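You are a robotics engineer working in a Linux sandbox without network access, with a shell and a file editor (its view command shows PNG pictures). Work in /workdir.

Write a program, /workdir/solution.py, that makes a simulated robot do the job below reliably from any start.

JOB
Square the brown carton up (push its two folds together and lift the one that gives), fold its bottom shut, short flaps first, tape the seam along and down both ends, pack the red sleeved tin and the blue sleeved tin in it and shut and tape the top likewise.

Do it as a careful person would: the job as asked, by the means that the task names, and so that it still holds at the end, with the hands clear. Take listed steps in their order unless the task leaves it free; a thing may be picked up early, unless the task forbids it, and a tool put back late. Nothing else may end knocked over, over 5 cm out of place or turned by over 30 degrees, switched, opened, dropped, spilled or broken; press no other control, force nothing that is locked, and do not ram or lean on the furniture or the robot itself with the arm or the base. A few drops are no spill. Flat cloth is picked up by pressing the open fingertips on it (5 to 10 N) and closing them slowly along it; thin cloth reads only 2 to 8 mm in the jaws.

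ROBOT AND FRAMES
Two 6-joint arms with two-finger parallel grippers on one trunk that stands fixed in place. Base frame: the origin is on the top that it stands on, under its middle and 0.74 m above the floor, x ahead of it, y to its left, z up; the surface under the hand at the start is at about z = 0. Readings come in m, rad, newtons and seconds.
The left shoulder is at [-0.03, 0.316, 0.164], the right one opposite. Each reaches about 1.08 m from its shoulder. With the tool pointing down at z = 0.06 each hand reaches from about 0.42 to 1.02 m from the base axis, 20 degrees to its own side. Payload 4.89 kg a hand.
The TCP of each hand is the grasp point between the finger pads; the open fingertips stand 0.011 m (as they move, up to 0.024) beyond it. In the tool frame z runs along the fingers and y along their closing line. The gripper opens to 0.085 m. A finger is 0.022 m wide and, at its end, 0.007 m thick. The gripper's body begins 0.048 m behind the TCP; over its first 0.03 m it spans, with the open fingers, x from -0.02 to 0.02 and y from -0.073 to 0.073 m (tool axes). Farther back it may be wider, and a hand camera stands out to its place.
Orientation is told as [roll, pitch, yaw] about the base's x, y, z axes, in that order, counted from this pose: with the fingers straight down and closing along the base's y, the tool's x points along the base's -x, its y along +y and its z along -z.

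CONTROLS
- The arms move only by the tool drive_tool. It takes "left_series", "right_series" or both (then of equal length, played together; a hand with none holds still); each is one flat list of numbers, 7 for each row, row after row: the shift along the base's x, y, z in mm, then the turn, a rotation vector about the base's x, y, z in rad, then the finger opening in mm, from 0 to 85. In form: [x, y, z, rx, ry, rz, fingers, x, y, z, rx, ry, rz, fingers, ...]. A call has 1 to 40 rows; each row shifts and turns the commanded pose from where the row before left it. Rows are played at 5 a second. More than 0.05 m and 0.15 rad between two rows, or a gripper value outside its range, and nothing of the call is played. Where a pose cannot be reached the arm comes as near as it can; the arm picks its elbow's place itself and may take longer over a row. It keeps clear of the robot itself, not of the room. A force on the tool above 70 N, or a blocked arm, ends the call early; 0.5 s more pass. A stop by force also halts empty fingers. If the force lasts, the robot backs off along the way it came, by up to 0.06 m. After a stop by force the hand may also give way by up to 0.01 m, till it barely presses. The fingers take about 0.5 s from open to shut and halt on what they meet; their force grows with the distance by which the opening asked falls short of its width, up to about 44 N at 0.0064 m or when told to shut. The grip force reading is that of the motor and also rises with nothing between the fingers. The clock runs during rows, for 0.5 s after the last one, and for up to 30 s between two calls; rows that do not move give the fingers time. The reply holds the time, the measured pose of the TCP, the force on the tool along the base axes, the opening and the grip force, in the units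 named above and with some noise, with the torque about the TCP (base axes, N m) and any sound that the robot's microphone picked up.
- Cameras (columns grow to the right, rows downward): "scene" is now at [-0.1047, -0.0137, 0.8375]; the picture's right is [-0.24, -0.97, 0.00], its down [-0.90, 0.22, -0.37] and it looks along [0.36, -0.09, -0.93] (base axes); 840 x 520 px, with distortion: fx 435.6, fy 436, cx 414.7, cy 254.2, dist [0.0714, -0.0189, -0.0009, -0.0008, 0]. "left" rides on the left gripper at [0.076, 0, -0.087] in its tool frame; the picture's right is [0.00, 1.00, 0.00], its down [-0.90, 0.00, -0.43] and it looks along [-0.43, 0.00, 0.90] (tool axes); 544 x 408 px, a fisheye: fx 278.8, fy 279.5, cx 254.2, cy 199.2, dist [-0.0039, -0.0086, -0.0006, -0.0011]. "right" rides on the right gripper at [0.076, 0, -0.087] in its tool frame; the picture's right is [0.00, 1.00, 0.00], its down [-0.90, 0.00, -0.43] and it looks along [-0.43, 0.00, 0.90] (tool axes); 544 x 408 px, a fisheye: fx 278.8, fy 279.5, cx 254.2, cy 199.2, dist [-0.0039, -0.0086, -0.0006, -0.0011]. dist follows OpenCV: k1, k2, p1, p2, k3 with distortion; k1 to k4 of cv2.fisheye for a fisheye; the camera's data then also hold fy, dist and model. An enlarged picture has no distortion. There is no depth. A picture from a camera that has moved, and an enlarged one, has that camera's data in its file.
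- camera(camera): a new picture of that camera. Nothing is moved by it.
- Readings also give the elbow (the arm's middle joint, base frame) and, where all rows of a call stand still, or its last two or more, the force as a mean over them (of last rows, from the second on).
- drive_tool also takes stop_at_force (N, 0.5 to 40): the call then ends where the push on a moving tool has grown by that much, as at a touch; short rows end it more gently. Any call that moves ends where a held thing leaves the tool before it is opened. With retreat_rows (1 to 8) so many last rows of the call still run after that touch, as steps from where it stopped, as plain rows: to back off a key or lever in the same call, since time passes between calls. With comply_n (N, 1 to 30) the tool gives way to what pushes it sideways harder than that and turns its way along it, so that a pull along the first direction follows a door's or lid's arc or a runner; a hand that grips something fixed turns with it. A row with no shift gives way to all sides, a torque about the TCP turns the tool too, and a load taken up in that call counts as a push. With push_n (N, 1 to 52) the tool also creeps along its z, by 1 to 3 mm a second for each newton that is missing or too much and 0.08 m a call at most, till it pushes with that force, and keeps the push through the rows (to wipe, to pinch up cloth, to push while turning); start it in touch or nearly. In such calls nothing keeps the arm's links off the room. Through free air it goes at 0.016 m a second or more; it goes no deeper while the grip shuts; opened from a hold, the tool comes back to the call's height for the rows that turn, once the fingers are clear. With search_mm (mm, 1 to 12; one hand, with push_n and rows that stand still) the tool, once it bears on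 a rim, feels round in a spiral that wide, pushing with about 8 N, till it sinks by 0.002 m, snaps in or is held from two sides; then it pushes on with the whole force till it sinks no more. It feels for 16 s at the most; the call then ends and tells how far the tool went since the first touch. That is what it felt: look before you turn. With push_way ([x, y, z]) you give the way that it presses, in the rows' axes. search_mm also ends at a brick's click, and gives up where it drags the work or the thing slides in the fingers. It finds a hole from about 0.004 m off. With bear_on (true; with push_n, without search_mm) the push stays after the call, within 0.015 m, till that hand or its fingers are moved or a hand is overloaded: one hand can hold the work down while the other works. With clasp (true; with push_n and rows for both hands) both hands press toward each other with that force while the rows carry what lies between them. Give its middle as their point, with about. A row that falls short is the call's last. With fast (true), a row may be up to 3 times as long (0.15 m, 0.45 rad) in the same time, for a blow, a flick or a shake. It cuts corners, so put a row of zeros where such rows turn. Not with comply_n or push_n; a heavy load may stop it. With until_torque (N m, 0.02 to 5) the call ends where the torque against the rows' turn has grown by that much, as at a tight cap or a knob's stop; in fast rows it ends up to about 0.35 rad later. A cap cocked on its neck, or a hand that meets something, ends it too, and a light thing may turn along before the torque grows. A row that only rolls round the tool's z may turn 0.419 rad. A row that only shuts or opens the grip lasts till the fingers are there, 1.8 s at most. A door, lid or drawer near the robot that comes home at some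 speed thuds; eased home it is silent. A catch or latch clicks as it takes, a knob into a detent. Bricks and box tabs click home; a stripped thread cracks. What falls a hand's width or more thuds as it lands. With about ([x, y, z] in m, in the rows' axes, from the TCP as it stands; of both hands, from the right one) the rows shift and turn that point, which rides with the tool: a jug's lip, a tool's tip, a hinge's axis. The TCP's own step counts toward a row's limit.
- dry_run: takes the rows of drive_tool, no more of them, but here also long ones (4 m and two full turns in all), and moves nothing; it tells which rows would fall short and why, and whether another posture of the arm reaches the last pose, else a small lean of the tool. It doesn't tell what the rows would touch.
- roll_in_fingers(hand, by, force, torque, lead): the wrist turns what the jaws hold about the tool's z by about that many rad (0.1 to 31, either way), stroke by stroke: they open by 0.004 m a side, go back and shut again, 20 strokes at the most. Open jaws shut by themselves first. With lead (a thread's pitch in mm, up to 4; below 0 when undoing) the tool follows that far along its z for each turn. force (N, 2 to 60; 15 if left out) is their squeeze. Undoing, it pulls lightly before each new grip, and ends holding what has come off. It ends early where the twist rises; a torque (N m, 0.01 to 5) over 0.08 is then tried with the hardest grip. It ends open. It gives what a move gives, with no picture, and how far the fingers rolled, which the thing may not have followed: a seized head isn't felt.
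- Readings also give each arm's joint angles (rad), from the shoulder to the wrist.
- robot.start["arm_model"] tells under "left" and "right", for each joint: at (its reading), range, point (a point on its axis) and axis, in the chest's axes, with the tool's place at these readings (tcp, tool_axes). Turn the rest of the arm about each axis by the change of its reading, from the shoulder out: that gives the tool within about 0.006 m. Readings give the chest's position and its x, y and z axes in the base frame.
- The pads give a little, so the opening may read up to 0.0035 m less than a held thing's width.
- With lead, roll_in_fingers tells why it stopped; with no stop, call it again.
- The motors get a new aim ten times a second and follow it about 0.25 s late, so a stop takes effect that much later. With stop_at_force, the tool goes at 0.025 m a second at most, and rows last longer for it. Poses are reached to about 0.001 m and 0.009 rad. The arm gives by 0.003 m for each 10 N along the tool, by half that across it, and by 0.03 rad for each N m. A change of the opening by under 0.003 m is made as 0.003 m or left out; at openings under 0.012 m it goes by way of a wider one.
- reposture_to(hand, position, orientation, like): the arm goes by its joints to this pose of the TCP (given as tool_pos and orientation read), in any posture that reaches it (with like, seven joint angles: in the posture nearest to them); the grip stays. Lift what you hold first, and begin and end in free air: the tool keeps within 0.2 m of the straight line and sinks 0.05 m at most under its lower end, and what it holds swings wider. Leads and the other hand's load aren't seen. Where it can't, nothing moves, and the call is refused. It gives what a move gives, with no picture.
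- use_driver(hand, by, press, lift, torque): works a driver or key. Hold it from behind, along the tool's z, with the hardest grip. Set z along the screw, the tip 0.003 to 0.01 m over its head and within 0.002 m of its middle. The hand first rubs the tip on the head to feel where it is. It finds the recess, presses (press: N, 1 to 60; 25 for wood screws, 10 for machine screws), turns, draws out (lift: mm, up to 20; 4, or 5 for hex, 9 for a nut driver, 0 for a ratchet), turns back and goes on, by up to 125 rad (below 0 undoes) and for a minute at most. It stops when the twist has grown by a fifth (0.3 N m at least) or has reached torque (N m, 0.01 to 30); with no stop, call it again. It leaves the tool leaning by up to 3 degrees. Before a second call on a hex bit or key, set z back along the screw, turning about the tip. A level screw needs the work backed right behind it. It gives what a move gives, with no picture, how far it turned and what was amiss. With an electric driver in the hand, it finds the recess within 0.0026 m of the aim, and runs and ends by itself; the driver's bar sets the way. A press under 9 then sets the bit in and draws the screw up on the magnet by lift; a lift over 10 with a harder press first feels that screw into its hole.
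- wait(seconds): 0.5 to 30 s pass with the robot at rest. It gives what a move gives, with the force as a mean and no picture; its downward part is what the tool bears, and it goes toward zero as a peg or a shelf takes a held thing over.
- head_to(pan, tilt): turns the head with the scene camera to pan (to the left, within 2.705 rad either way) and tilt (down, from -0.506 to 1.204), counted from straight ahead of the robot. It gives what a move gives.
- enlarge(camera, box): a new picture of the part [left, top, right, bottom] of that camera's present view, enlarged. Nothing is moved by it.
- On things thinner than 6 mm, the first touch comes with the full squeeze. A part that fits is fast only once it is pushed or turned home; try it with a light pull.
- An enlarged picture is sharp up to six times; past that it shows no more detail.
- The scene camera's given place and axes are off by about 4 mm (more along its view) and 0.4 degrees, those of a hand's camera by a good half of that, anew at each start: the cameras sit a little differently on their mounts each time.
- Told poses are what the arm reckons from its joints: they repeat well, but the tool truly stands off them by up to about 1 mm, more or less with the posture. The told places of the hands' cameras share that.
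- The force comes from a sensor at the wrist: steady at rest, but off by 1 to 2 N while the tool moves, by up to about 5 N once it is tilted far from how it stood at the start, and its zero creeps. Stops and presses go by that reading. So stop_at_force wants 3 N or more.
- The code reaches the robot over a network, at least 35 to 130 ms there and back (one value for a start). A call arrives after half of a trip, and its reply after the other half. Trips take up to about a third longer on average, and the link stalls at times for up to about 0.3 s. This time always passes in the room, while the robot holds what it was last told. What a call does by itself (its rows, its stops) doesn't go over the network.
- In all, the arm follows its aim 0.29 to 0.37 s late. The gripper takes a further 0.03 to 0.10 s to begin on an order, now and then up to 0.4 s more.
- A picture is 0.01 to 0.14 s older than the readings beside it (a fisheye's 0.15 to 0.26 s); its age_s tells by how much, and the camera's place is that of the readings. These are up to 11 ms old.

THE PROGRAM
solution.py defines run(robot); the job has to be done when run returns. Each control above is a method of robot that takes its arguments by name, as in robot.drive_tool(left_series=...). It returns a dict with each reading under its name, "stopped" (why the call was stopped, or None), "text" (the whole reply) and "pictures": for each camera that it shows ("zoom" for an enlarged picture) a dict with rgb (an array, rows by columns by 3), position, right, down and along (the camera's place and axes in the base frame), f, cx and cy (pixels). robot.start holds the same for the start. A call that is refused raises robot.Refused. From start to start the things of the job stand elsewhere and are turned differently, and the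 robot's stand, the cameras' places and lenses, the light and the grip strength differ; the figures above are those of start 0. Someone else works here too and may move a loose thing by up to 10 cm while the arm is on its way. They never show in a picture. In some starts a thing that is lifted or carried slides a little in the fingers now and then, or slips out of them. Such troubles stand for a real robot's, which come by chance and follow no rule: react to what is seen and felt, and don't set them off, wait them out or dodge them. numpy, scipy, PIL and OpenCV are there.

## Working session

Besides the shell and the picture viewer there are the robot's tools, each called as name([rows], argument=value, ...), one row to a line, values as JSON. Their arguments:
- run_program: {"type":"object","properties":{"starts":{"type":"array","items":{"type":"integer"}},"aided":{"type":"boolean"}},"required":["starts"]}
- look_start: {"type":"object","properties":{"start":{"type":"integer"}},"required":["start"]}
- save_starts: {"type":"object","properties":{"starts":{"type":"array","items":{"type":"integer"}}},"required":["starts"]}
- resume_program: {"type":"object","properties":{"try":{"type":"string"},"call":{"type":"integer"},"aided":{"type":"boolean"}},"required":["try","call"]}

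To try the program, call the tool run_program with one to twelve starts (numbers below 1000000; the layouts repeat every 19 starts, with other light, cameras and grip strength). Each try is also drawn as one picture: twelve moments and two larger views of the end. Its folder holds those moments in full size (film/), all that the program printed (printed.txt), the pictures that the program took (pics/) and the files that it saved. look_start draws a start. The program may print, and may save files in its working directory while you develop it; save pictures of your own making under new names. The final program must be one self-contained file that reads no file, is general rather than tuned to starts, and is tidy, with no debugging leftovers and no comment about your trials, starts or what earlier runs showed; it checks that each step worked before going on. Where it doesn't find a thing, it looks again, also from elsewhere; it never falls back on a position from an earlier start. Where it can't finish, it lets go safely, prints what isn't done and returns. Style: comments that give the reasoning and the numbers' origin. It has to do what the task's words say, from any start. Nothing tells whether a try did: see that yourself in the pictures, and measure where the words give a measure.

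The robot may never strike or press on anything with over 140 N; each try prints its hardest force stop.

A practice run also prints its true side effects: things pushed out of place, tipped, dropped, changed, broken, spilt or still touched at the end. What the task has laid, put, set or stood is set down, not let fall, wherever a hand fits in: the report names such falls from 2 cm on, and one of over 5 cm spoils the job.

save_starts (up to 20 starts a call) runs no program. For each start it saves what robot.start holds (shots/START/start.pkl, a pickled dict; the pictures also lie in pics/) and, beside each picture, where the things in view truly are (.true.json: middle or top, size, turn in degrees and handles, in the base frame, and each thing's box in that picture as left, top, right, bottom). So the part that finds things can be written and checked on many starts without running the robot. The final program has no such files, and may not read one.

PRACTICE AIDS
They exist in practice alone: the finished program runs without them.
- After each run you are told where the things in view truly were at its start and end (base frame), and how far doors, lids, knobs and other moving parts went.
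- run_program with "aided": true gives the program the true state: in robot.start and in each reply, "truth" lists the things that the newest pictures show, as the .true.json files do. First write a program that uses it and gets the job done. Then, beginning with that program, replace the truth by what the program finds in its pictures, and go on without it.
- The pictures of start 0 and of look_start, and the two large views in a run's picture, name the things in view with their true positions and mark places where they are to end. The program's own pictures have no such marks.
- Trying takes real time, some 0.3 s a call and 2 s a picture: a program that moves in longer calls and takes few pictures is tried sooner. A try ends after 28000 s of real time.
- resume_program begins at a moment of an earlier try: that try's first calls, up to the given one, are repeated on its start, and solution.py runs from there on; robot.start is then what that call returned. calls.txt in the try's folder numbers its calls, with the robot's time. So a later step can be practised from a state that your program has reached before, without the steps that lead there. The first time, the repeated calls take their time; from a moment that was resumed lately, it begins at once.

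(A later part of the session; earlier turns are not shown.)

View /workdir/v/a.png

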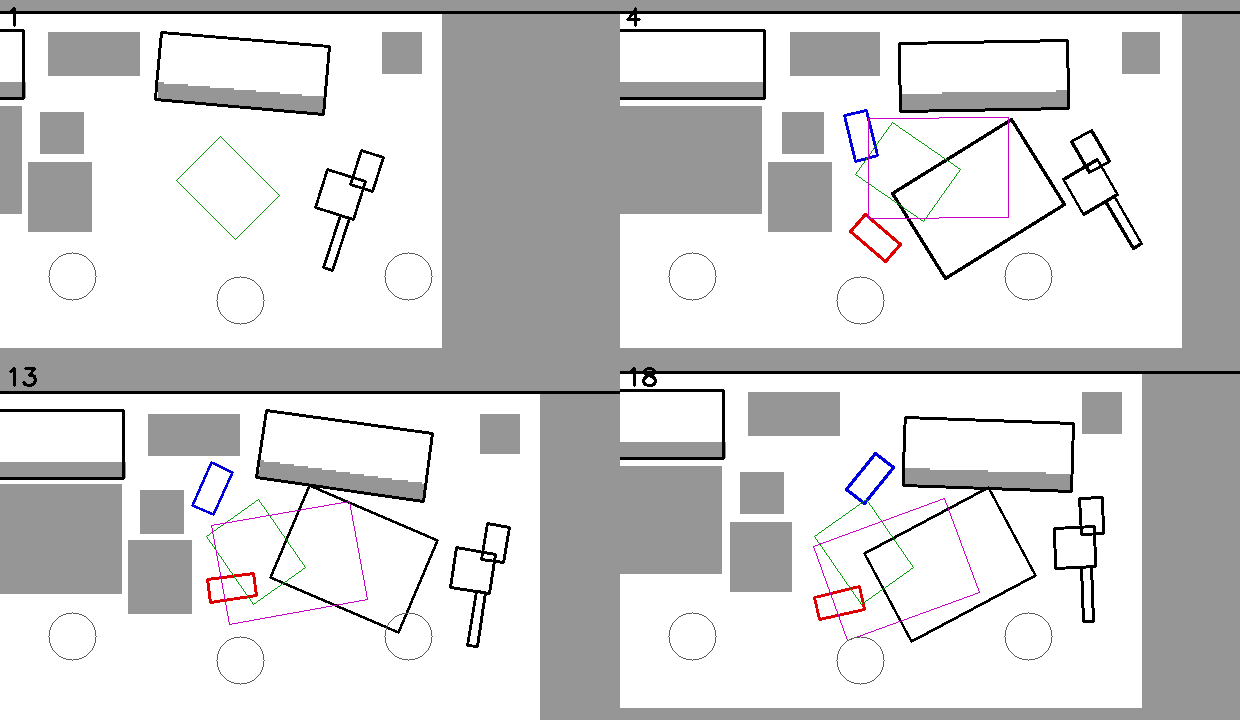

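```bash
cd /workdir; python - <<'E'
import re
p='src/b_arm.py'; s=open(p).read()
s=s.replace('''        joints, reached = arm.solve(np.array([move.poses for move in moves]))
''','''        if not moves:
            raise Trouble(f"no free place to work on the {work}")
        joints, reached = arm.solve(np.array([move.poses for move in moves]))
''')
s=s.replace("PLENTY = 0.03 ","PLENTY = 0.02 ")
open(p,'w').write(s)
p='src/e_job.py'; s=open(p).read()
s=s.replace("footprint(-0.135, 0.135, OUTER[1] + 0.015), ()) > 0.02","footprint(-0.125, 0.125, OUTER[1]), ()) > 0.02")
s=s.replace("sweep(-0.2, 0.06, 0.01), (-90, -80, -70, -60))]","sweep(-0.2, 0.14, 0.01), (-90, -80, -70, -60))]")
open(p,'w').write(s)
E
cat > /tmp/d3.py <<'E'
import sys; sys.path.insert(0,'/workdir/dev')
import kmock, lay, numpy as np, draw, cv2
S=kmock.S
for k in map(int,sys.argv[1:]):
    rob=kmock.Rob(k); clutter,tall,th=kmock.true_map(k)
    S.Eyes=lambda c: None
    job=S.Job(rob); cell=job.cell; job.cell.clutter=clutter; job.cell.blocks.update(tall)
    f=lambda n,d=0: S.on_table(*th[n][:2],th[n][2]+d)
    job.set_place('gun',f('red tape gun'))
    home=job.places['gun']
    print(k,'fetch',np.round(cell.rate(job.right,[S.Move(job.reaching(home,g)) for g in S.FETCH_GRIPS],0.05,work='gun')[1],3))
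    for yaw in(-30,-50,-70,-90,-110):
        print(' yaw',yaw)
        for x in (0.24,0.3,0.36):
            sp=[S.on_table(x,y,yaw) for y in np.arange(-0.2,-0.51,-0.05)]
            print('   x',x,'L',np.round(cell.rate(job.left,[S.Move(job.reaching(s,S.TAPING_GRIPS[0])) for s in sp],0.05,work='gun')[1]*1000).astype(int),
             'R',np.round(np.max([cell.rate(job.right,[S.Move(job.reaching(s,g)) for s in sp],0.05,work='gun')[1] for g in S.FETCH_GRIPS],0)*1000).astype(int),
             'floor',np.round(job.floor_room(sp,S.GUN_BALLS[:,:3]*(S.X+S.Y),['gun'])*1000).astype(int))
E
OMP_NUM_THREADS=1 python /tmp/d3.py 4
```

```text
4 fetch [ 0.009  0.027  0.034  0.034 -0.013  0.011 -0.032 -0.006]
 yaw -30
   x 0.24 L [-43 -18  28  17  -7 -31 -56] R [ 50  31   3 -16   1  11  12] floor [138 139 140 141 142 148 169]
   x 0.3 L [  4  21  43  22   1 -18 -36] R [61 56 46 35 38 32 31] floor [ 78  79  80  81  82  92 117]
   x 0.36 L [ 53  58  53  35  18   3 -13] R [63 64 61 61 61 53 51] floor [18 19 20 21 22 40 59]
 yaw -50
   x 0.24 L [ 11  -4   5  37  16  -5 -25] R [ 26   4 -16 -30 -22  -3   9] floor [178 179 179 180 181 182 160]
   x 0.3 L [18 26 32 37 29 12 -5] R [52 50 43 36 17 22 27] floor [118 119 119 120 121 122 123]
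   x 0.36 L [ 1  9 16 23 28 33 20] R [62 60 61 61 61 55 52] floor [58 59 59 60 61 62 63]
 yaw -70
   x 0.24 L [ 10   1  -6 -11 -16 -15 -11] R [ 22  -5 -37 -52 -48 -26 -10] floor [150 185 186 187 188 189 150]
   x 0.3 L [ 29  19  11   4  -2  -7 -12] R [43 30 20 11 23 15 25] floor [124 125 126 127 128 129 130]
   x 0.36 L [46 35 26 18 11  5  0] R [61 54 52 54 56 56 50] floor [64 65 66 67 68 69 71]
 yaw -90
   x 0.24 L [57 58 59 59 59 53 37] R [ 19 -13 -43 -77 -64 -52 -19] floor [135 185 201 202 202 203 160]
   x 0.3 L [57 58 59 59 59 59 59] R [40 26 11  0 -1 10 19] floor [135 140 141 142 142 143 144]
   x 0.36 L [58 58 59 59 59 59 59] R [61 51 42 36 43 46 45] floor [79 80 81 82 82 83 84]
 yaw -110
   x 0.24 L [57 57 57 57 58 58 58] R [  18  -16  -39  -85 -100  -70  -43] floor [135 185 202 203 204 205 185]
   x 0.3 L [56 57 57 57 57 58 58] R [ 40  24   5  -9 -11  -5  10] floor [135 141 142 143 144 145 145]
   x 0.36 L [30 31 32 33 33 34 35] R [47 48 39 33 31 33 39] floor [89 81 82 83 84 85 85]
```

```bash
cd /workdir; python - <<'E'
p='dev/kmock.py'; s=open(p).read()
s=s.replace("""    print(k,res,""","""    import draw,cv2; im=draw.draw(S,job,[(f,h,c) for f,h,c in((getattr(job,'taping_site',None),[0.104,0.079,0],(0,160,0)),) if f is not None]); cv2.putText(im,str(k),(5,25),0,0.8,(0,0,0),2); cv2.imwrite('/tmp/km%d.png'%k,im); go.job=job
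    print(k,res,""")
open(p,'w').write(s)
E
(OMP_NUM_THREADS=1 python dev/kmock.py 1 4 & OMP_NUM_THREADS=1 python dev/kmock.py 13 9; wait)
```

```text
13 FAIL clear a place: Trouble("the left arm's goal is not free") [('park_tins', 795), ('put', 730), ('travel', 491), ('way_to', 470)] sim 39 s 18 calls cpu 2  W[0.3,-0.03,45.0] S[0.23,-0.05,-80.0] 
1 FAIL fetch the gun: Trouble('no free place to work on the gun') [('fetch_gun', 1021), ('choose', 387), ('rate', 374)] sim 158 s 58 calls cpu 5  W[0.28,0.01,45.0] S[0.31,0.14,-90.0] tins[[0.09,0.19,-90.0],[0.48,0.3,90.0]] 
9 FAIL fetch the gun: Trouble('the right arm has no room to work on the gun') [('fetch_gun', 1021), ('choose', 392)] sim 150 s 58 calls cpu 5  W[0.28,0.01,45.0] S[0.28,0.01,-80.0] tins[[0.17,0.19,0.0],[0.43,0.18,90.0]] [('square the carton', ['square'], (-0.007, 'w2-upper', 'left')), ('square the carton', ['square'], (-0.041, 'links-shoulder', 'left')), ('square the carton', ['look_at_box', 'fold_back'], (-0.022, 'links-shoulder', 'left'))]
4 FAIL fetch the gun: Trouble('no free place to work on the gun') [('fetch_gun', 1021), ('choose', 387), ('rate', 374)] sim 157 s 58 calls cpu 4  W[0.3,-0.08,35.0] S[0.31,-0.1,-90.0] tins[[0.0,0.18,90.0],[0.09,0.08,90.0]] 
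```

```bash
cd /workdir; sed -n 200,334p dev/xlib.py | head -60; cat dev/mk.sh; cat dev/mont.py; ls runs | tail -5; ls runs/033_start1 runs/033_start1/pics | head -30; python - <<'E'
import pickle,json
d=pickle.load(open('shots/1/start.pkl','rb')); print([k for k in d]); print({k:(v if k!='rgb' else v.shape) for k,v in d['pictures']['scene'].items()})
t=json.load(open('shots/4/pics/000_scene.true.json'))
for x in t['things']:
    if 'carton' in x['name'] or 'tin' in x['name'] or 'gun' in x['name']: print(x)
E
```

```text
    D=segd(A,B,*POST[:2])-r[:,None]-POST[2]; i,j=np.unravel_index(D.argmin(),D.shape); res.append((D[i,j],NAMES[i]+'-post'))
    D=(np.minimum(A[:,2],B[:,2])-r); D[[0,9]]=9; res.append((D.min(),NAMES[D.argmin()]+'-table'))
    if qo is not None:
        C,E,s=caps('left' if h=='right' else 'right',qo); D=segd(A,B,C,E)-r[:,None]-s-0.005; i,j=np.unravel_index(D.argmin(),D.shape); res.append((D[i,j],NAMES[i]+'-O'+NAMES[j]))
    d=min(res); return (round(float(d[0]),3),d[1])
def tiplen(op): return np.interp(op,[0,30,50,70,85],[0.024,0.0236,0.0215,0.017,0.011])
def sup(R,op,n,f=None):
    P=np.array([[x,s*(op/2000+y),tiplen(op)] for x in(-0.011,0.011) for y in(0,0.007) for s in((f,) if f else(1,-1))])
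    d=P@R.T@n; return P[d>d.max()-1e-4].mean(0)
def balls(A,B,r,n=5):
    s=np.linspace(0,1,n)[None,:,None]; return (A[:,None]*(1-s)+B[:,None]*s).reshape(-1,3),np.repeat(r,n),np.repeat(np.arange(len(r)),n)
def sdf(P,M,half):
    d=np.abs((P-M[:3,3])@M[:3,:3])-half; return np.linalg.norm(np.maximum(d,0),axis=-1)+np.minimum(d.max(-1),0)
def leafbox(foot,yc,w=0.21):
    R=rot(Y,rad(27)); return T(np.array([foot,yc,0])+R@[0.02,0,0.1485],R),np.array([0.02,w,0.1485])
def room(h,q,boxes,op=0.085):
    P,r,k=balls(*caps(h,q,op),n=6); best=(9,'')
    for name,(M,half) in boxes.items():
        d=sdf(P,M,half)-r; i=d.argmin(); best=min(best,(round(float(d[i]),3),NAMES[k[i]]+'-'+name))
    return best
def grasp(beta,cam=1,x=-0.045):
    b=rad(beta); return T([x,-0.018,0.032],frame([np.sin(b),0,-np.cos(b)],cam*np.array([np.cos(b),0,np.sin(b)])))
def gunboxes(G):
    return {'roll':(G@T([0.033,0.0095,0.029]),np.array([0.05,0.05,0.029])),'nose':(G@T([0.11,-0.035,0.029]),np.array([0.045,0.028,0.029])),'handle':(G@T([-0.085,-0.018,0.027]),np.array([0.068,0.012,0.02]))}
def hold(p,yaw,ln,cam,op):
    d=np.array([np.cos(rad(yaw)),np.sin(rad(yaw)),0]); R=frame(lean(-d,rad(ln)),cam*d); return at(p,R,sup(R,op,-Z))

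def nrm(v): return np.linalg.norm(v,axis=-1)
def dot(a,b): return (a*b).sum(-1)
def IK(h,M,flip=1):
    M=np.asarray(M)
    if h=='left': M=MIR@M@MIR
    z=M[...,:3,2]; w=M[...,:3,3]-0.242*z-BASE; rho=np.hypot(w[...,0],w[...,1])
    q0=np.arctan2(w[...,1],w[...,0])-np.arcsin(np.minimum(0.134/rho,1)); q0=(q0+np.pi)%(2*np.pi)-np.pi
    f=np.stack([np.cos(q0),np.sin(q0),0*q0],-1); l=np.cross(Z,f)
    q4=flip*np.arccos(np.clip(dot(z,l),-1,1)); n=(z-l*np.cos(q4)[...,None])*flip; a=np.arctan2(-dot(n,f),-n[...,2])
    d=f*np.cos(a)[...,None]-Z*np.sin(a)[...,None]; p=w-0.1*d
    c=(dot(p,f)**2+p[...,2]**2-0.425**2-0.392**2)/(2*0.425*0.392); q2=np.arccos(np.clip(c,-1,1))
    q1=np.arctan2(dot(p,f),p[...,2])-np.arctan2(0.392*np.sin(q2),0.425+0.392*np.cos(q2))
    q3=(q1+q2-a+1.335)%(2*np.pi)-1.335; x=M[...,:3,0]; q5=np.arctan2(dot(np.cross(-d,x),z),dot(-d,x))
    q=np.stack([q0,q1,q2,q3,q4,q5],-1)
    ok=(rho>0.135)&(np.abs(c)<1)&(q>QLO).all(-1)&(q<QHI).all(-1)&(np.abs(np.sin(q4))>0.2)
    return q,ok
def CAPS(h,q,M,op):
    M=np.asarray(M)
    if h=='left': M=MIR@M@MIR
    q0,q1,q2,q3=(q[...,i,None] for i in range(4))
    f=X*np.cos(q0)+Y*np.sin(q0); l=np.cross(Z,f); up=Z*np.cos(q1)+f*np.sin(q1); fo=Z*np.cos(q1+q2)+f*np.sin(q1+q2)
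    e=BASE+0.007*l+0.425*up; w1=e+0.392*fo; a=q1+q2-q3; d=f*np.cos(a)-Z*np.sin(a); z=M[...,:3,2]; p5=w1+0.127*l; w=p5+0.1*d
    t=lambda *p: M[...,:3,:3]@np.array(p)+M[...,:3,3]; B0=BASE+0*f
    C=[(B0-Z*0.1,B0+Z*0.02,0.06),(B0+0.038*l,B0+0.158*l,0.06),(B0+0.138*l,B0+0.138*l+0.4*up,0.05),(e+0.02*l,e+0.14*l,0.055),(e+0.01*fo,e+0.39*fo,0.038),
       (w1-0.02*l,w1+0.12*l,0.04),(p5-0.01*d,p5+0.11*d,0.04),(w-0.02*z,w+0.11*z,0.04),(t(0,-0.05,-0.05),t(0,0.05,-0.05),0.024),
       (t(0,-op/2-0.003,0.002),t(0,op/2+0.003,0.002),0.012),(t(0.05,0,-0.112),t(0.083,0,-0.1),0.02),(t(-0.04,0,-0.103),t(-0.04,0,-0.103),0.026)]
    A=np.stack([c[0] for c in C],-2);B=np.stack([c[1] for c in C],-2); r=np.array([c[2] for c in C])
    if h=='left': A=A*[1,-1,1];B=B*[1,-1,1]
    return A,B,r
def SEG(A,B,C,D):
    u=B-A;v=D-C;w=A-C
    a=dot(u,u)+1e-12;b=dot(u,v);c=dot(v,v)+1e-12;d=dot(u,w);e=dot(v,w)
    s=np.clip((b*e-c*d)/(a*c-b*b+1e-14),0,1);t=np.clip((b*s+e)/c,0,1);s=np.clip((b*t-d)/a,0,1)
#!/bin/bash
# usage: mk.sh < experiment body ; builds solution.py from xlib + body
( cat /workdir/dev/xlib.py; cat ) > /workdir/solution.py
python3 -m py_compile /workdir/solution.py
import sys,glob,cv2,numpy as np
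# mont.py RUN cols width [numbers...]  -> v/a.png
run=sorted(glob.glob('/workdir/runs/%s*'%sys.argv[1]))[-1] if sys.argv[1]!='last' else sorted(glob.glob('/workdir/runs/*'))[-1]
cols=int(sys.argv[2]);W=int(sys.argv[3])
fs=[f for f in sorted(glob.glob(run+'/pics/*.png')) if not f.split('/')[-1].startswith('000')]
sel=sys.argv[4:]
if sel:
    if sel[0].isalpha(): fs=[f for f in fs if sel[0] in f.split('/')[-1]]; sel=sel[1:]
    if sel and ':' in sel[0]: fs=eval('fs[%s]'%sel[0])
    elif sel: fs=[f for f in fs if int(f.split('/')[-1].split('_')[0]) in map(int,sel)]
ims=[]
for f in fs:
    im=cv2.imread(f); im=cv2.resize(im,(W,int(im.shape[0]*W/im.shape[1])),interpolation=cv2.INTER_AREA)
    cv2.putText(im,f.split('/')[-1][:-4],(4,16),0,0.5,(0,255,255),1); ims.append(im)
rows=[]
for i in range(0,len(ims),cols):
    r=ims[i:i+cols];H=max(x.shape[0] for x in r)
    r=[cv2.copyMakeBorder(x,0,H-x.shape[0],0,0,0) for x in r]+[np.zeros((H,W,3),np.uint8)]*(cols-len(r))
    rows.append(np.hstack(r))
cv2.imwrite('/workdir/v/a.png',np.vstack(rows)); print(run,len(ims))
029_start1
030_start1
031_start1
032_start1
033_start1
runs/033_start1:
calls.txt
film
film.png
pics
printed.txt
solution.py

runs/033_start1/pics:
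170_zoom.json
170_zoom.png
186_scene.json
186_scene.png
187_zoom.json
187_zoom.png
192_zoom.json
192_zoom.png
194_zoom.json
194_zoom.png
['stopped', 'text', 'time', 'left_tool_pos', 'left_orientation', 'left_wrist_force', 'left_wrist_torque', 'left_grip_width', 'left_grip_force', 'left_joint angles', 'left_elbow', 'right_tool_pos', 'right_orientation', 'right_wrist_force', 'right_wrist_torque', 'right_grip_width', 'right_grip_force', 'right_joint angles', 'right_elbow', 'chest position', 'chest axes', 'head pan, tilt', 'pictures', 'arm_model']
{'position': array([-0.0969,  0.0146,  0.844 ]), 'right': array([ 0.226 , -0.9741,  0.    ]), 'down': array([-0.8614, -0.1998, -0.4669]), 'along': array([ 0.4548,  0.1055, -0.8843]), 'f': 388.6, 'cx': 414.7, 'cy': 254.2, 'fy': 389.0, 'dist': array([ 0.0714, -0.0189, -0.0009, -0.0008,  0.    ]), 'model': 'radial', 'age_s': 0.042, 'rgb': (520, 840, 3)}
{'name': 'brown carton', 'centre': [0.212, -0.233, 0.002], 'size': [0.2, 0.101, 0.004], 'yaw': -58.0, 'tilt': 0, 'foot_top_z': [0.0, 0.004], 'box': [387, 259, 424, 282]}
{'name': 'red sleeved tin', 'centre': [0.155, -0.039, 0.021], 'size': [0.057, 0.117, 0.042], 'yaw': 139.0, 'tilt': 0, 'foot_top_z': [0.0, 0.042], 'box': [332, 270, 390, 307]}
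{'name': 'brown carton inside', 'top': [0.174, -0.257, 0.079], 'size': [0.188, 0.138], 'yaw': -58.0}
{'name': 'blue sleeved tin', 'centre': [0.411, -0.003, 0.021], 'size': [0.057, 0.117, 0.042], 'yaw': -76.0, 'tilt': 0, 'foot_top_z': [0.0, 0.042], 'box': [280, 181, 328, 230]}
{'name': 'round pie tin', 'centre': [0.62, -0.7, 0.023], 'size': [0.1, 0.1, 0.045], 'yaw': -90.0, 'tilt': 0, 'foot_top_z': [0.0, 0.045]}
{'name': 'red tape gun', 'centre': [0.258, -0.601, 0.029], 'size': [0.307, 0.125, 0.058], 'yaw': 30.0, 'tilt': 0, 'foot_top_z': [0.0, 0.058], 'handles': [[0.186, -0.663, 0.029]], 'box': [524, 135, 609, 187]}
{'name': 'round pie tin', 'centre': [0.615, 0.005, 0.023], 'size': [0.1, 0.1, 0.045], 'yaw': -90.0, 'tilt': 0, 'foot_top_z': [0.0, 0.045], 'box': [249, 124, 294, 166]}
{'name': 'round pie tin', 'centre': [0.62, 0.13, 0.023], 'size': [0.1, 0.1, 0.045], 'yaw': -90.0, 'tilt': 0, 'foot_top_z': [0.0, 0.045], 'box': [199, 139, 248, 183]}
{'name': 'brown carton right top flap', 'centre': [0.376, -0.338, 0.004], 'handles': [[0.401, -0.322, 0.004]], 'moves': 'turns', 'axis': [0.52, -0.85, 0.03], 'pivot': [0.343, -0.358, 0.004], 'now': -0.0, 'shut_open': [90.0, 0.0]}
```

```bash
cd /workdir; python - <<'E'
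p='src/e_job.py'; s=open(p).read()
a=s.index("    def put(self, arm, name, grip, place):"); b=s.index("    # ---- making room")
s=s[:a]+'''    def put(self, arm, name, grip, place):
        """Set a held thing down on the table and let go."""
        cell, tool = self.cell, place @ grip
        cell.travel(arm, raised(tool, 0.05))
        cell.drive({arm: [raised(tool, 0.02)]}, 0.02)
        cell.drive({arm: [tool]}, 0.004, guard=25)
        cell.grip(arm, 0.05 if name == "gun" else arm.width + 0.016)
        arm.load = NO_LOAD
        self.set_place(name, place)
        cell.drive({arm: [drawn_back(tool, APPROACH)]}, 0.025)

    def carry(self, arms, name, grips, spots):
        """Take a loose thing to one of the spots, earlier ones by preference; return where it was."""
        cell = self.cell
        moves = [Move(self.reaching(self.places[name], grip) + self.reaching(spot, grip), spot)
                 for spot in spots for grip in grips]
        arm = max(arms, key=lambda arm: cell.merit(cell.rate(arm, moves, JAWS[name], work=name)[1]).max())
        spot = cell.choose(arm, moves, JAWS[name], work=name).way
        grip, place = self.pick(arm, name, grips, lambda grip: self.reaching(spot, grip))
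        self.put(arm, name, grip, spot)
        return place

'''+s[b:]
s=s.replace('''        return [drawn_back(place @ grip, APPROACH), place @ grip]''','''        return [drawn_back(place @ grip, APPROACH), place @ grip, raised(place @ grip, 0.05)]''')
s=s.replace('''            above, tool = self.reaching(seen, move.way)''','''            above, tool, lifted = self.reaching(seen, move.way)''')
s=s.replace('''                cell.drive({arm: [raised(tool, 0.05)]}, 0.015)
                return move.way''','''                cell.drive({arm: [lifted]}, 0.015)
                return move.way, seen''')
s=s.replace('''        width, opening = (HANDLE_WIDTH, 0.05) if name == "gun" else (2 * TIN[1], OPEN)''','''        width, opening = HANDLE_WIDTH if name == "gun" else 2 * TIN[1], JAWS[name]''')
s=s.replace('''APPROACH = 0.08''','''JAWS = {"gun": 0.05, **{name: OPEN for name in TINS}}   # the opening with which the hand comes
APPROACH = 0.08''')
a=s.index("            grip = self.pick(self.left, name, TIN_GRIPS)"); b=s.index("    def drag_carton")
s=s[:a]+'''            self.carry(cell.arms, name, TIN_GRIPS, [spot @ on_table(0, 0, yaw) for spot in spots[:20] for yaw in (0, 180)])

'''+s[b:]
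s=s.replace('''        left_room = cell.rate(self.left, [Move([fixed_fold_hand(site, 0.012)]) for site in sites], 0.05)[1]''',
'''        left_room = cell.rate(self.left, [Move([fixed_fold_hand(site, 0.012), fixed_fold_hand(site, 0.003, 0.0095, 25),
                                                fixed_fold_hand(site, 0.03, 0.05, 25)]) for site in sites], 0.05)[1]''')
s=s.replace('''        cell.drive({left: [fixed_fold_hand(flat, gap, height, 25) for gap, height in ((0.015, 0.012), (0.05, 0.08), (0.14, 0.17))]}, 0.02)
''','''        cell.drive({left: [fixed_fold_hand(flat, 0.015, 0.012, 25), fixed_fold_hand(flat, 0.03, 0.05, 25)]}, 0.015)
        self.forget("carton")
        self.set_box(Box(flat @ pose(0 * Z, turn(X, -90))))
        cell.fold_back(left)
''')
s=s.replace('''0.012)
        self.forget("carton")
        self.set_box(Box(flat @ pose(0 * Z, turn(X, -90))))
        self.look_at_box()''','''0.012)
        self.look_at_box()''')
a=s.index("    def fetch_gun(self):"); b=s.index("    def tape(self):")
s=s[:a]+'''    def fetch_gun(self):
        """The right hand lays the gun beside the box with its handle towards the left arm."""
        cell, site = self.cell, self.taping_site
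        spots = np.array([on_table(*spot) for spot in product(sweep(0.24, 0.42, 0.02), sweep(-0.55, -0.25, 0.02), (-90, -70, -110, -50))])
        spots = spots[self.floor_room(spots, GUN_BALLS, ["gun"]) > 0.015]
        moves = [Move(self.reaching(spot, grip)) for spot in spots for grip in TAPING_GRIPS[:2]]
        spots = spots[cell.rate(self.left, moves, JAWS["gun"], work="gun")[1].reshape(-1, 2).min(1) > 0.015]
        # The box is still to be turned over, so the gun had best lie 12 cm from it.
        gaps = np.minimum(block_distance(apply(spots, GUN_BALLS[:, :3]), site, OUTER).min(-1), 0.12)
        order = np.argsort(-gaps + 0.05 * norm(spots[:, :3, 3] - site[:3, 3]))
        self.gun_home = self.carry([self.right], "gun", FETCH_GRIPS, spots[order[:60]])

    def return_gun(self):
        self.carry([self.right], "gun", FETCH_GRIPS, [self.gun_home])

'''+s[b:]
s=s.replace('''        """For each pose, the least room of these points, laid out from it, on the table."""
        spots = apply(np.asarray(frames), points)
        return self.cell.room_at(np.concatenate([spots, 0 * spots[..., :1]], -1), skip).min(-1)''',
'''        """For each pose, the least room of these balls, laid out from it, on the table."""
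        centres = apply(np.asarray(frames), balls[:, :3])
        return self.cell.room_at(np.concatenate([centres, balls[:, 3:] + 0 * centres[..., :1]], -1), skip).min(-1)''').replace("def floor_room(self, frames, points, skip)","def floor_room(self, frames, balls, skip)")
s=s.replace("apply(np.asarray(frames), outline), *block)","apply(np.asarray(frames), outline[:, :3]), *block)")
s=s.replace('''FLAT_HALF_WIDTH), ()) > 0.015''','''FLAT_HALF_WIDTH), ["mounts"]) > 0.015''').replace('''outline, ["carton"]),''','''outline, ["carton", "mounts"]),''')
open(p,'w').write(s)
p='src/c_things.py'; s=open(p).read()
s=s.replace("[[x, y, 0.005] for x in sweep","[[x, y, 0.005, 0] for x in sweep")
open(p,'w').write(s)
p='src/b_arm.py'; s=open(p).read()
s=s.replace('''        self.blocks = {}                      # by name, lists of (pose, half sizes) to keep clear of
''','''        self.blocks = {"mounts": MOUNTS}      # by name, lists of (pose, half sizes) to keep clear of
''')
s=s.replace('''POST_RADII = np.array([0.03, 0.055, 0.03])
''','''POST_RADII = np.array([0.03, 0.055, 0.03])
MOUNTS = [(pose(foot * (X + Y)), np.array([half, half, 0.02]))   # where the post and the arms stand on the table
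          for foot, half in ((0 * Z, 0.05), (SHOULDER, 0.06), (SHOULDER * [1, -1, 1], 0.06))]
''')
open(p,'w').write(s)
E
(OMP_NUM_THREADS=1 python dev/kmock.py 1 4 0 3 5 6 7 8 10 & OMP_NUM_THREADS=1 python dev/kmock.py 13 9 11 12 14 15 16 17 18; wait) 2>&1 | cut -c1-420
```

```text
13 FAIL plan: Trouble('the right arm has no room to work on the None') [('plan_sites', 774), ('choose', 394)] sim 7 s 3 calls cpu 1  
1 FAIL plan: Trouble('the right arm has no room to work on the None') [('plan_sites', 774), ('choose', 394)] sim 8 s 3 calls cpu 1  
4 FAIL fetch the gun: Trouble('no free place to work on the gun') [('fetch_gun', 1031), ('carry', 746), ('<lambda>', 746), ('rate', 376)] sim 157 s 58 calls cpu 7  W[0.3,-0.08,35.0] S[0.22,-0.12,-70.0] tins[[0.47,0.01,135.0],[0.09,0.14,90.0]] 
9 FAIL fetch the gun: Trouble('no free place to work on the gun') [('fetch_gun', 1031), ('carry', 746), ('<lambda>', 746), ('rate', 376)] sim 157 s 58 calls cpu 8  W[0.28,0.01,45.0] S[0.28,0.0,-80.0] tins[[0.17,0.18,0.0],[0.43,0.17,90.0]] [('square the carton', ['square'], (-0.008, 'w2-upper', 'left')), ('stand it bottom up', ['stand_bottom_up', 'roll'], (-0.001, 'w1-base', 'right'))]
0 FAIL fetch the gun: Trouble('no free place to work on the gun') [('fetch_gun', 1031), ('carry', 746), ('<lambda>', 746), ('rate', 376)] sim 155 s 58 calls cpu 6  W[0.3,-0.03,45.0] S[0.3,-0.14,-90.0] tins[[0.15,0.03,45.0],[0.04,0.14,90.0]] [('slide the carton there', ['drag_carton', 'travel'], (-0.002, 'camera-Oshoulder', 'left')), ('slide the carton there', ['drag_carton'], (-0.003, 'camera-Oshoulder', 'left'))]
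11 FAIL fetch the gun: Trouble('no free place to work on the gun') [('fetch_gun', 1031), ('carry', 746), ('<lambda>', 746), ('rate', 376)] sim 159 s 58 calls cpu 6  W[0.3,-0.08,35.0] S[0.22,-0.12,-70.0] tins[[0.08,0.12,0.0],[0.04,-0.17,90.0]] 
3 FAIL fetch the gun: Trouble('no free place to work on the gun') [('fetch_gun', 1031), ('carry', 746), ('<lambda>', 746), ('rate', 376)] sim 156 s 58 calls cpu 7  W[0.28,0.01,45.0] S[0.28,-0.04,-80.0] tins[[0.16,0.14,0.0],[0.45,0.11,-45.0]] 
12 FAIL fetch the gun: Trouble('no free place to work on the gun') [('fetch_gun', 1031), ('carry', 746), ('<lambda>', 746), ('rate', 376)] sim 146 s 58 calls cpu 7  W[0.29,0.0,45.0] S[0.22,-0.05,-60.0] tins[[0.11,0.14,90.0],[0.46,0.09,135.0]] [('stand it bottom up', ['stand_bottom_up', 'roll'], (-0.004, 'w1-base', 'right'))]
5 FAIL stand it bottom up: Trouble('the arms have no room to roll the box') [('stand_bottom_up', 1153), ('roll', 914)] sim 105 s 40 calls cpu 5  W[0.3,-0.08,35.0] S[0.21,-0.17,-70.0] tins[[0.01,-0.18,135.0],[0.09,0.14,90.0]] 
14 FAIL slide the carton there: Trouble("the left arm's goal is not free") [('drag_carton', 829), ('travel', 493), ('way_to', 472)] sim 49 s 23 calls cpu 4  W[0.3,-0.03,45.0] S[0.24,-0.16,-80.0] tins[[0.15,0.04,45.0],[0.03,0.13,180.0]] 
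6 FAIL plan: Trouble('no free place to work on the None') [('plan_sites', 774), ('choose', 389), ('rate', 376)] sim 7 s 3 calls cpu 1  
7 FAIL clear a place: Trouble("the left arm's goal is not free") [('park_tins', 807), ('carry', 749), ('put', 733), ('travel', 493), ('way_to', 472)] sim 43 s 19 calls cpu 4  W[0.3,-0.08,35.0] S[0.22,-0.12,-70.0] 
15 FAIL fetch the gun: Trouble('no free place to work on the gun') [('fetch_gun', 1031), ('carry', 746), ('<lambda>', 746), ('rate', 376)] sim 158 s 58 calls cpu 7  W[0.29,0.0,45.0] S[0.26,-0.08,-70.0] tins[[0.14,0.1,0.0],[0.48,0.11,0.0]] 
8 FAIL clear a place: Trouble("the left arm's goal is not free") [('park_tins', 807), ('carry', 749), ('put', 733), ('travel', 493), ('way_to', 472)] sim 45 s 19 calls cpu 4  W[0.3,-0.08,35.0] S[0.22,-0.12,-70.0] 
16 FAIL fetch the gun: Trouble('no free place to work on the gun') [('fetch_gun', 1031), ('carry', 746), ('<lambda>', 746), ('rate', 376)] sim 154 s 58 calls cpu 7  W[0.28,0.01,45.0] S[0.28,-0.04,-80.0] tins[[0.16,0.14,0.0],[0.41,0.15,135.0]] 
10 FAIL fetch the gun: Trouble('no free place to work on the gun') [('fetch_gun', 1031), ('carry', 746), ('<lambda>', 746), ('rate', 376)] sim 136 s 49 calls cpu 5  W[0.28,0.01,45.0] S[0.29,0.07,-90.0] tins[[0.23,0.26,180.0],[0.4,0.3,30.0]] [('clear a place', ['carry', 'pick'], (-0.009, 'camera-Oshoulder', 'right')), ('clear a place', ['carry', 'pick'], (-0.016, 'camera-Oshoulder', 'right')), ('clear a place', ['pick
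17 FAIL fetch the gun: Trouble('no free place to work on the gun') [('fetch_gun', 1031), ('carry', 746), ('<lambda>', 746), ('rate', 376)] sim 152 s 58 calls cpu 6  W[0.29,0.0,45.0] S[0.29,-0.09,-80.0] tins[[0.15,0.11,135.0],[0.45,0.1,135.0]] 
18 FAIL fetch the gun: Trouble('no free place to work on the gun') [('fetch_gun', 1031), ('carry', 746), ('<lambda>', 746), ('rate', 376)] sim 163 s 60 calls cpu 6  W[0.29,0.0,45.0] S[0.2,-0.07,-70.0] tins[[0.1,0.11,180.0],[0.49,-0.01,45.0]] [('stand it bottom up', ['travel_both', 'travel'], (-0.001, 'links-shoulder', 'right'))]
```

```bash
cd /workdir; cat > /tmp/d3.py <<'E'
import sys; sys.path.insert(0,'/workdir/dev')
import kmock, lay, numpy as np, draw, cv2
S=kmock.S
for k in map(int,sys.argv[1:]):
    kmock.go(k); job=kmock.go.job; cell=job.cell
    print([ (n,len(b)) for n,b in cell.blocks.items()], job.box.frame.round(3))
    for yaw in(-70,-90,-110):
        print(' yaw',yaw)
        for x in (0.3,0.36):
            sp=[S.on_table(x,y,yaw) for y in np.arange(-0.25,-0.56,-0.05)]
            print('   x',x,'L',*[np.round(cell.rate(job.left,[S.Move(job.reaching(s,g)) for s in sp],0.05,work='gun')[1]*1000).astype(int) for g in S.TAPING_GRIPS[:2]],
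             'floor',np.round(job.floor_room(sp,S.GUN_BALLS,['gun'])*1000).astype(int))
E
OMP_NUM_THREADS=1 python /tmp/d3.py 3 | cut -c1-200
```

```text
3 FAIL fetch the gun: Trouble('no free place to work on the gun') [('fetch_gun', 1031), ('carry', 746), ('<lambda>', 746), ('rate', 376)] sim 156 s 58 calls cpu 7  W[0.28,0.01,45.0] S[0.28,-0.04,-80.0
[('mounts', 3), ('leaf', 1), ('leaf2', 1), ('wall', 1), ('gun', 3), ('blue tin', 1), ('red tin', 1), ('box', 1)] [[-0.707 -0.707  0.     0.28 ]
 [-0.707  0.707 -0.     0.01 ]
 [ 0.    -0.    -1.     0.125]
 [ 0.     0.     0.     1.   ]]
 yaw -70
   x 0.3 L [ -80 -114  -86  -67  -49  -28  -26] [-80 -80 -60 -45 -22 -11 -15] floor [  5  44  91  87  37 -13 -24]
   x 0.36 L [ -95 -103  -76  -51  -35  -32  -25] [-83 -77 -44 -17 -11  -5 -11] floor [  9  46  63  69  37 -13 -24]
 yaw -90
   x 0.3 L [ -93 -109  -78  -52  -44  -24  -16] [-77 -75 -56 -32 -17  -3  -1] floor [-11  27  75  97  47  -3 -20]
   x 0.36 L [-108  -94  -63  -47  -20  -19  -19] [-74 -74 -38 -12   1   5  -2] floor [ 32  67  78  80  47  -3 -20]
 yaw -110
   x 0.3 L [-91 -90 -55 -31 -18 -12 -12] [-62 -65 -40  -5   4   9   2] floor [ 26  61  71  78  72  22 -15]
   x 0.36 L [-85 -49 -31 -23  -8   0  -6] [-59 -36 -13   3  14  14  -3] floor [ 68  86  88  92  72  22 -15]
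```

```bash
cd /workdir; cat > /tmp/d3.py <<'E'
import sys; sys.path.insert(0,'/workdir/dev')
import kmock, lay, numpy as np, draw, cv2
from itertools import product
S=kmock.S
for k in map(int,sys.argv[1:]):
    rob=kmock.Rob(k); clutter,tall,th=kmock.true_map(k)
    S.Eyes=lambda c: None
    job=S.Job(rob); cell=job.cell; job.cell.clutter=clutter; job.cell.blocks.update(tall)
    f=lambda n,d=0: S.on_table(*th[n][:2],th[n][2]+d)
    job.set_place('gun',f('red tape gun')); home=job.places['gun']
    dy=lay.DY[k]; W=S.on_table(0.29,min(0.01,dy-0.085),45)
    box=S.Box(W@S.pose(0*S.Z,S.turn(S.X,180))); cell.blocks['box']=box.body(([0, 0, box.top()], [0.1, 0.04, 0.05]))
    print(k,'home left',np.round(cell.rate(job.left,[S.Move(job.reaching(home,g)) for g in S.TAPING_GRIPS],0.05,work='gun')[1],3))
    for yaw in range(-180,180,20):
        sp=np.array([S.on_table(x,y,yaw) for x,y in product(np.arange(0.2,0.46,0.02),np.arange(-0.6,-0.15,0.025))])
        fl=job.floor_room(sp,S.GUN_BALLS,['gun']); sp=sp[fl>0.012]
        if not len(sp): continue
        L=cell.rate(job.left,[S.Move(job.reaching(s,S.TAPING_GRIPS[0])) for s in sp],0.05,work='gun')[1]
        R=np.max([cell.rate(job.right,[S.Move(job.reaching(home,g)+job.reaching(s,g)) for s in sp],0.05,work='gun')[1] for g in S.FETCH_GRIPS],0)
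        m=np.minimum(L,R); i=m.argmax()
        if m[i]>0: print('  yaw',yaw,np.round(S.table_place(sp[i])[:2],2),'L %.3f R %.3f n %d'%(L[i],R[i],(m>0.01).sum()))
E
OMP_NUM_THREADS=1 python /tmp/d3.py 3 1 4 13 6| cut -c1-200
```

```text
3 home left [-0.077 -1.    -0.072]
  yaw -180 [ 0.3  -0.22] L 0.034 R 0.033 n 16
  yaw -160 [ 0.3  -0.22] L 0.046 R 0.017 n 4
  yaw -140 [ 0.34 -0.5 ] L 0.029 R 0.025 n 8
  yaw -120 [ 0.36 -0.5 ] L 0.039 R 0.033 n 37
  yaw -100 [ 0.4  -0.47] L 0.029 R 0.033 n 18
  yaw -80 [ 0.44 -0.45] L 0.016 R 0.023 n 2
  yaw -60 [ 0.2 -0.2] L 0.006 R 0.004 n 0
  yaw -40 [ 0.44 -0.45] L 0.012 R 0.033 n 1
  yaw -20 [ 0.32 -0.35] L 0.011 R 0.027 n 5
  yaw 0 [ 0.22 -0.2 ] L 0.034 R 0.029 n 16
  yaw 20 [ 0.2 -0.2] L 0.030 R 0.027 n 12
  yaw 40 [ 0.32 -0.2 ] L 0.014 R 0.033 n 2
  yaw 60 [ 0.34 -0.2 ] L 0.016 R 0.033 n 1
  yaw 80 [ 0.36 -0.17] L 0.043 R 0.033 n 2
  yaw 140 [ 0.26 -0.2 ] L 0.059 R 0.033 n 8
  yaw 160 [ 0.28 -0.22] L 0.053 R 0.033 n 14
1 home left [0.017 0.    0.011]
  yaw -160 [ 0.3  -0.27] L 0.018 R 0.013 n 3
  yaw -140 [ 0.3  -0.27] L 0.019 R 0.013 n 14
  yaw -120 [ 0.34 -0.37] L 0.017 R 0.013 n 6
  yaw -60 [ 0.2 -0.2] L 0.006 R 0.004 n 0
  yaw -20 [ 0.26 -0.3 ] L 0.021 R 0.012 n 2
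  yaw 0 [ 0.2  -0.22] L 0.039 R 0.013 n 7
  yaw 20 [ 0.2  -0.25] L 0.008 R 0.002 n 0
  yaw 40 [ 0.3 -0.2] L 0.011 R 0.002 n 0
  yaw 60 [ 0.32 -0.2 ] L 0.008 R 0.002 n 0
  yaw 80 [ 0.36 -0.17] L 0.019 R 0.002 n 0
  yaw 140 [ 0.2  -0.22] L 0.019 R 0.002 n 0
  yaw 160 [ 0.2 -0.2] L 0.028 R 0.002 n 0
4 home left [-1. -1. -1.]
  yaw -180 [ 0.3 -0.3] L 0.015 R 0.015 n 1
  yaw -160 [ 0.32 -0.35] L 0.012 R 0.007 n 0
  yaw -140 [ 0.34 -0.35] L 0.019 R 0.021 n 2
  yaw -120 [ 0.36 -0.45] L 0.012 R 0.011 n 2
  yaw 0 [ 0.26 -0.3 ] L 0.007 R 0.015 n 0
13 home left [-1. -1. -1.]
  yaw -120 [ 0.3  -0.55] L 0.012 R 0.022 n 1
  yaw -100 [ 0.32 -0.55] L 0.006 R 0.027 n 0
  yaw 0 [ 0.24 -0.25] L 0.023 R 0.019 n 2
  yaw 20 [ 0.2  -0.25] L 0.008 R 0.011 n 0
  yaw 140 [ 0.2  -0.22] L 0.052 R 0.003 n 0
6 home left [-1. -1. -1.]
```

```bash
cd /workdir; cat > /tmp/d3.py <<'E'
import sys; sys.path.insert(0,'/workdir/dev')
import kmock, lay, numpy as np, draw, cv2
from itertools import product
S=kmock.S
for k in map(int,sys.argv[1:]):
    rob=kmock.Rob(k); clutter,tall,th=kmock.true_map(k)
    S.Eyes=lambda c: None
    job=S.Job(rob); cell=job.cell; job.cell.clutter=clutter; job.cell.blocks.update(tall)
    f=lambda n,d=0: S.on_table(*th[n][:2],th[n][2]+d)
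    job.set_place('gun',f('red tape gun')); home=job.places['gun']
    try: job.plan_sites()
    except S.Trouble: pass
    W=job.taping_site
    box=S.Box(W@S.pose(0*S.Z,S.turn(S.X,180))); cell.blocks['box']=box.body(([0, 0, box.top()], [0.1, 0.04, 0.05]))
    fb=job.right.body(S.FOLDED_BACK,0.085,S.NO_LOAD)[0]
    out=[]
    for yaw in range(-180,180,15):
        sp=np.array([S.on_table(x,y,yaw) for x,y in product(np.arange(0.18,0.46,0.02),np.arange(-0.66,-0.15,0.02))])
        fl=job.floor_room(sp,S.GUN_BALLS,['gun']); sp=sp[fl>0.01]
        if not len(sp): continue
        R=np.max([cell.rate(job.right,[S.Move(job.reaching(home,g)+job.reaching(s,g)) for s in sp],0.05,work='gun')[1] for g in S.FETCH_GRIPS],0)
        sp=sp[R>0.005];R=R[R>0.005]
        if not len(sp): continue
        for gi,g in enumerate(S.TAPING_GRIPS[:2]):
            b,L=cell.rate(job.left,[S.Move(job.reaching(s,g)) for s in sp],0.05,work='gun'); L=np.minimum(L,S.ball_distance(b,fb)-0.005)
            m=np.minimum(L,R); i=m.argmax(); out.append((round(m[i],3),yaw,gi,np.round(S.table_place(sp[i])[:2],2).tolist()))
    print(k,'W',S.table_place(W).round(2),*[sorted([o for o in out if o[2]==gi],reverse=True)[:3] for gi in(0,1)],sep='\n   ')
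E
(OMP_NUM_THREADS=1 python /tmp/d3.py 0 1 4 5 6 >/tmp/o1 & OMP_NUM_THREADS=1 python /tmp/d3.py 7 13 14 18 10 > /tmp/o2; wait); cat /tmp/o1 /tmp/o2 | sed 's/np.float64//g' | cut -c1-200
```

```text
0
   W
   [ 0.3  -0.03 45.  ]
   [((0.024), 120, 0, [0.18, -0.22]), ((0.022), -120, 0, [0.34, -0.5]), ((0.021), 150, 0, [0.28, -0.24])]
   [((0.027), 75, 1, [0.34, -0.24]), ((0.027), -105, 1, [0.34, -0.52]), ((0.024), 120, 1, [0.18, -0.22])]
1
   W
   [ 0.28  0.01 45.  ]
   [((0.013), -120, 0, [0.34, -0.38]), ((0.013), -135, 0, [0.32, -0.32]), ((0.013), -150, 0, [0.28, -0.24])]
   [((0.013), -15, 1, [0.42, -0.3]), ((0.013), -30, 1, [0.38, -0.36]), ((0.013), -105, 1, [0.38, -0.34])]
4
   W
   [ 0.3  -0.08 35.  ]
   [((0.016), 165, 0, [0.28, -0.28]), ((0.015), -150, 0, [0.32, -0.32]), ((0.015), -180, 0, [0.3, -0.3])]
   [((0.027), 165, 1, [0.3, -0.28]), ((0.019), -120, 1, [0.34, -0.48]), ((0.016), -135, 1, [0.36, -0.34])]
5
   W
   [ 0.3  -0.08 35.  ]
   [((0.005), -135, 0, [0.3, -0.52]), ((0.002), -120, 0, [0.32, -0.5]), ((-0.002), -150, 0, [0.3, -0.3])]
   [((0.019), -120, 1, [0.32, -0.5]), ((0.012), -105, 1, [0.32, -0.52]), ((0.007), 150, 1, [0.26, -0.28])]
6
   W
   [ 0.32 -0.12 35.  ]
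   [((-0.013), -120, 0, [0.32, -0.54]), ((-0.019), -45, 0, [0.3, -0.52]), ((-0.022), -60, 0, [0.26, -0.56])]
   [((0.005), -120, 1, [0.34, -0.52]), ((-0.001), -105, 1, [0.36, -0.54]), ((-0.008), -90, 1, [0.34, -0.56])]
7
   W
   [ 0.3  -0.08 35.  ]
   [((0.027), 165, 0, [0.3, -0.28]), ((0.02), -165, 0, [0.32, -0.3]), ((0.017), -150, 0, [0.34, -0.3])]
   [((0.03), 165, 1, [0.32, -0.3]), ((0.027), -150, 1, [0.34, -0.32]), ((0.027), -180, 1, [0.32, -0.3])]
13
   W
   [ 0.3  -0.03 45.  ]
   [((0.024), 120, 0, [0.18, -0.22]), ((0.017), 135, 0, [0.18, -0.22]), ((0.012), -120, 0, [0.3, -0.54])]
   [((0.025), -105, 1, [0.3, -0.54]), ((0.024), 120, 1, [0.18, -0.22]), ((0.018), -90, 1, [0.32, -0.5])]
14
   W
   [ 0.3  -0.03 45.  ]
   [((0.024), 120, 0, [0.18, -0.22]), ((0.017), 135, 0, [0.18, -0.22]), ((0.012), -120, 0, [0.3, -0.54])]
   [((0.026), -105, 1, [0.32, -0.52]), ((0.024), 120, 1, [0.18, -0.22]), ((0.023), -120, 1, [0.32, -0.54])]
18
   W
   [ 0.29  0.   45.  ]
   [((0.027), 120, 0, [0.18, -0.22]), ((0.023), 135, 0, [0.18, -0.2]), ((0.02), -105, 0, [0.32, -0.52])]
   [((0.027), 135, 1, [0.26, -0.24]), ((0.027), 120, 1, [0.18, -0.22]), ((0.027), 75, 1, [0.32, -0.24])]
10
   W
   [ 0.28  0.01 45.  ]
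   [((0.018), 165, 0, [0.28, -0.22]), ((0.018), 150, 0, [0.18, -0.2]), ((0.018), 135, 0, [0.18, -0.2])]
   [((0.018), 165, 1, [0.28, -0.22]), ((0.018), 150, 1, [0.18, -0.2]), ((0.018), 135, 1, [0.18, -0.2])]
```

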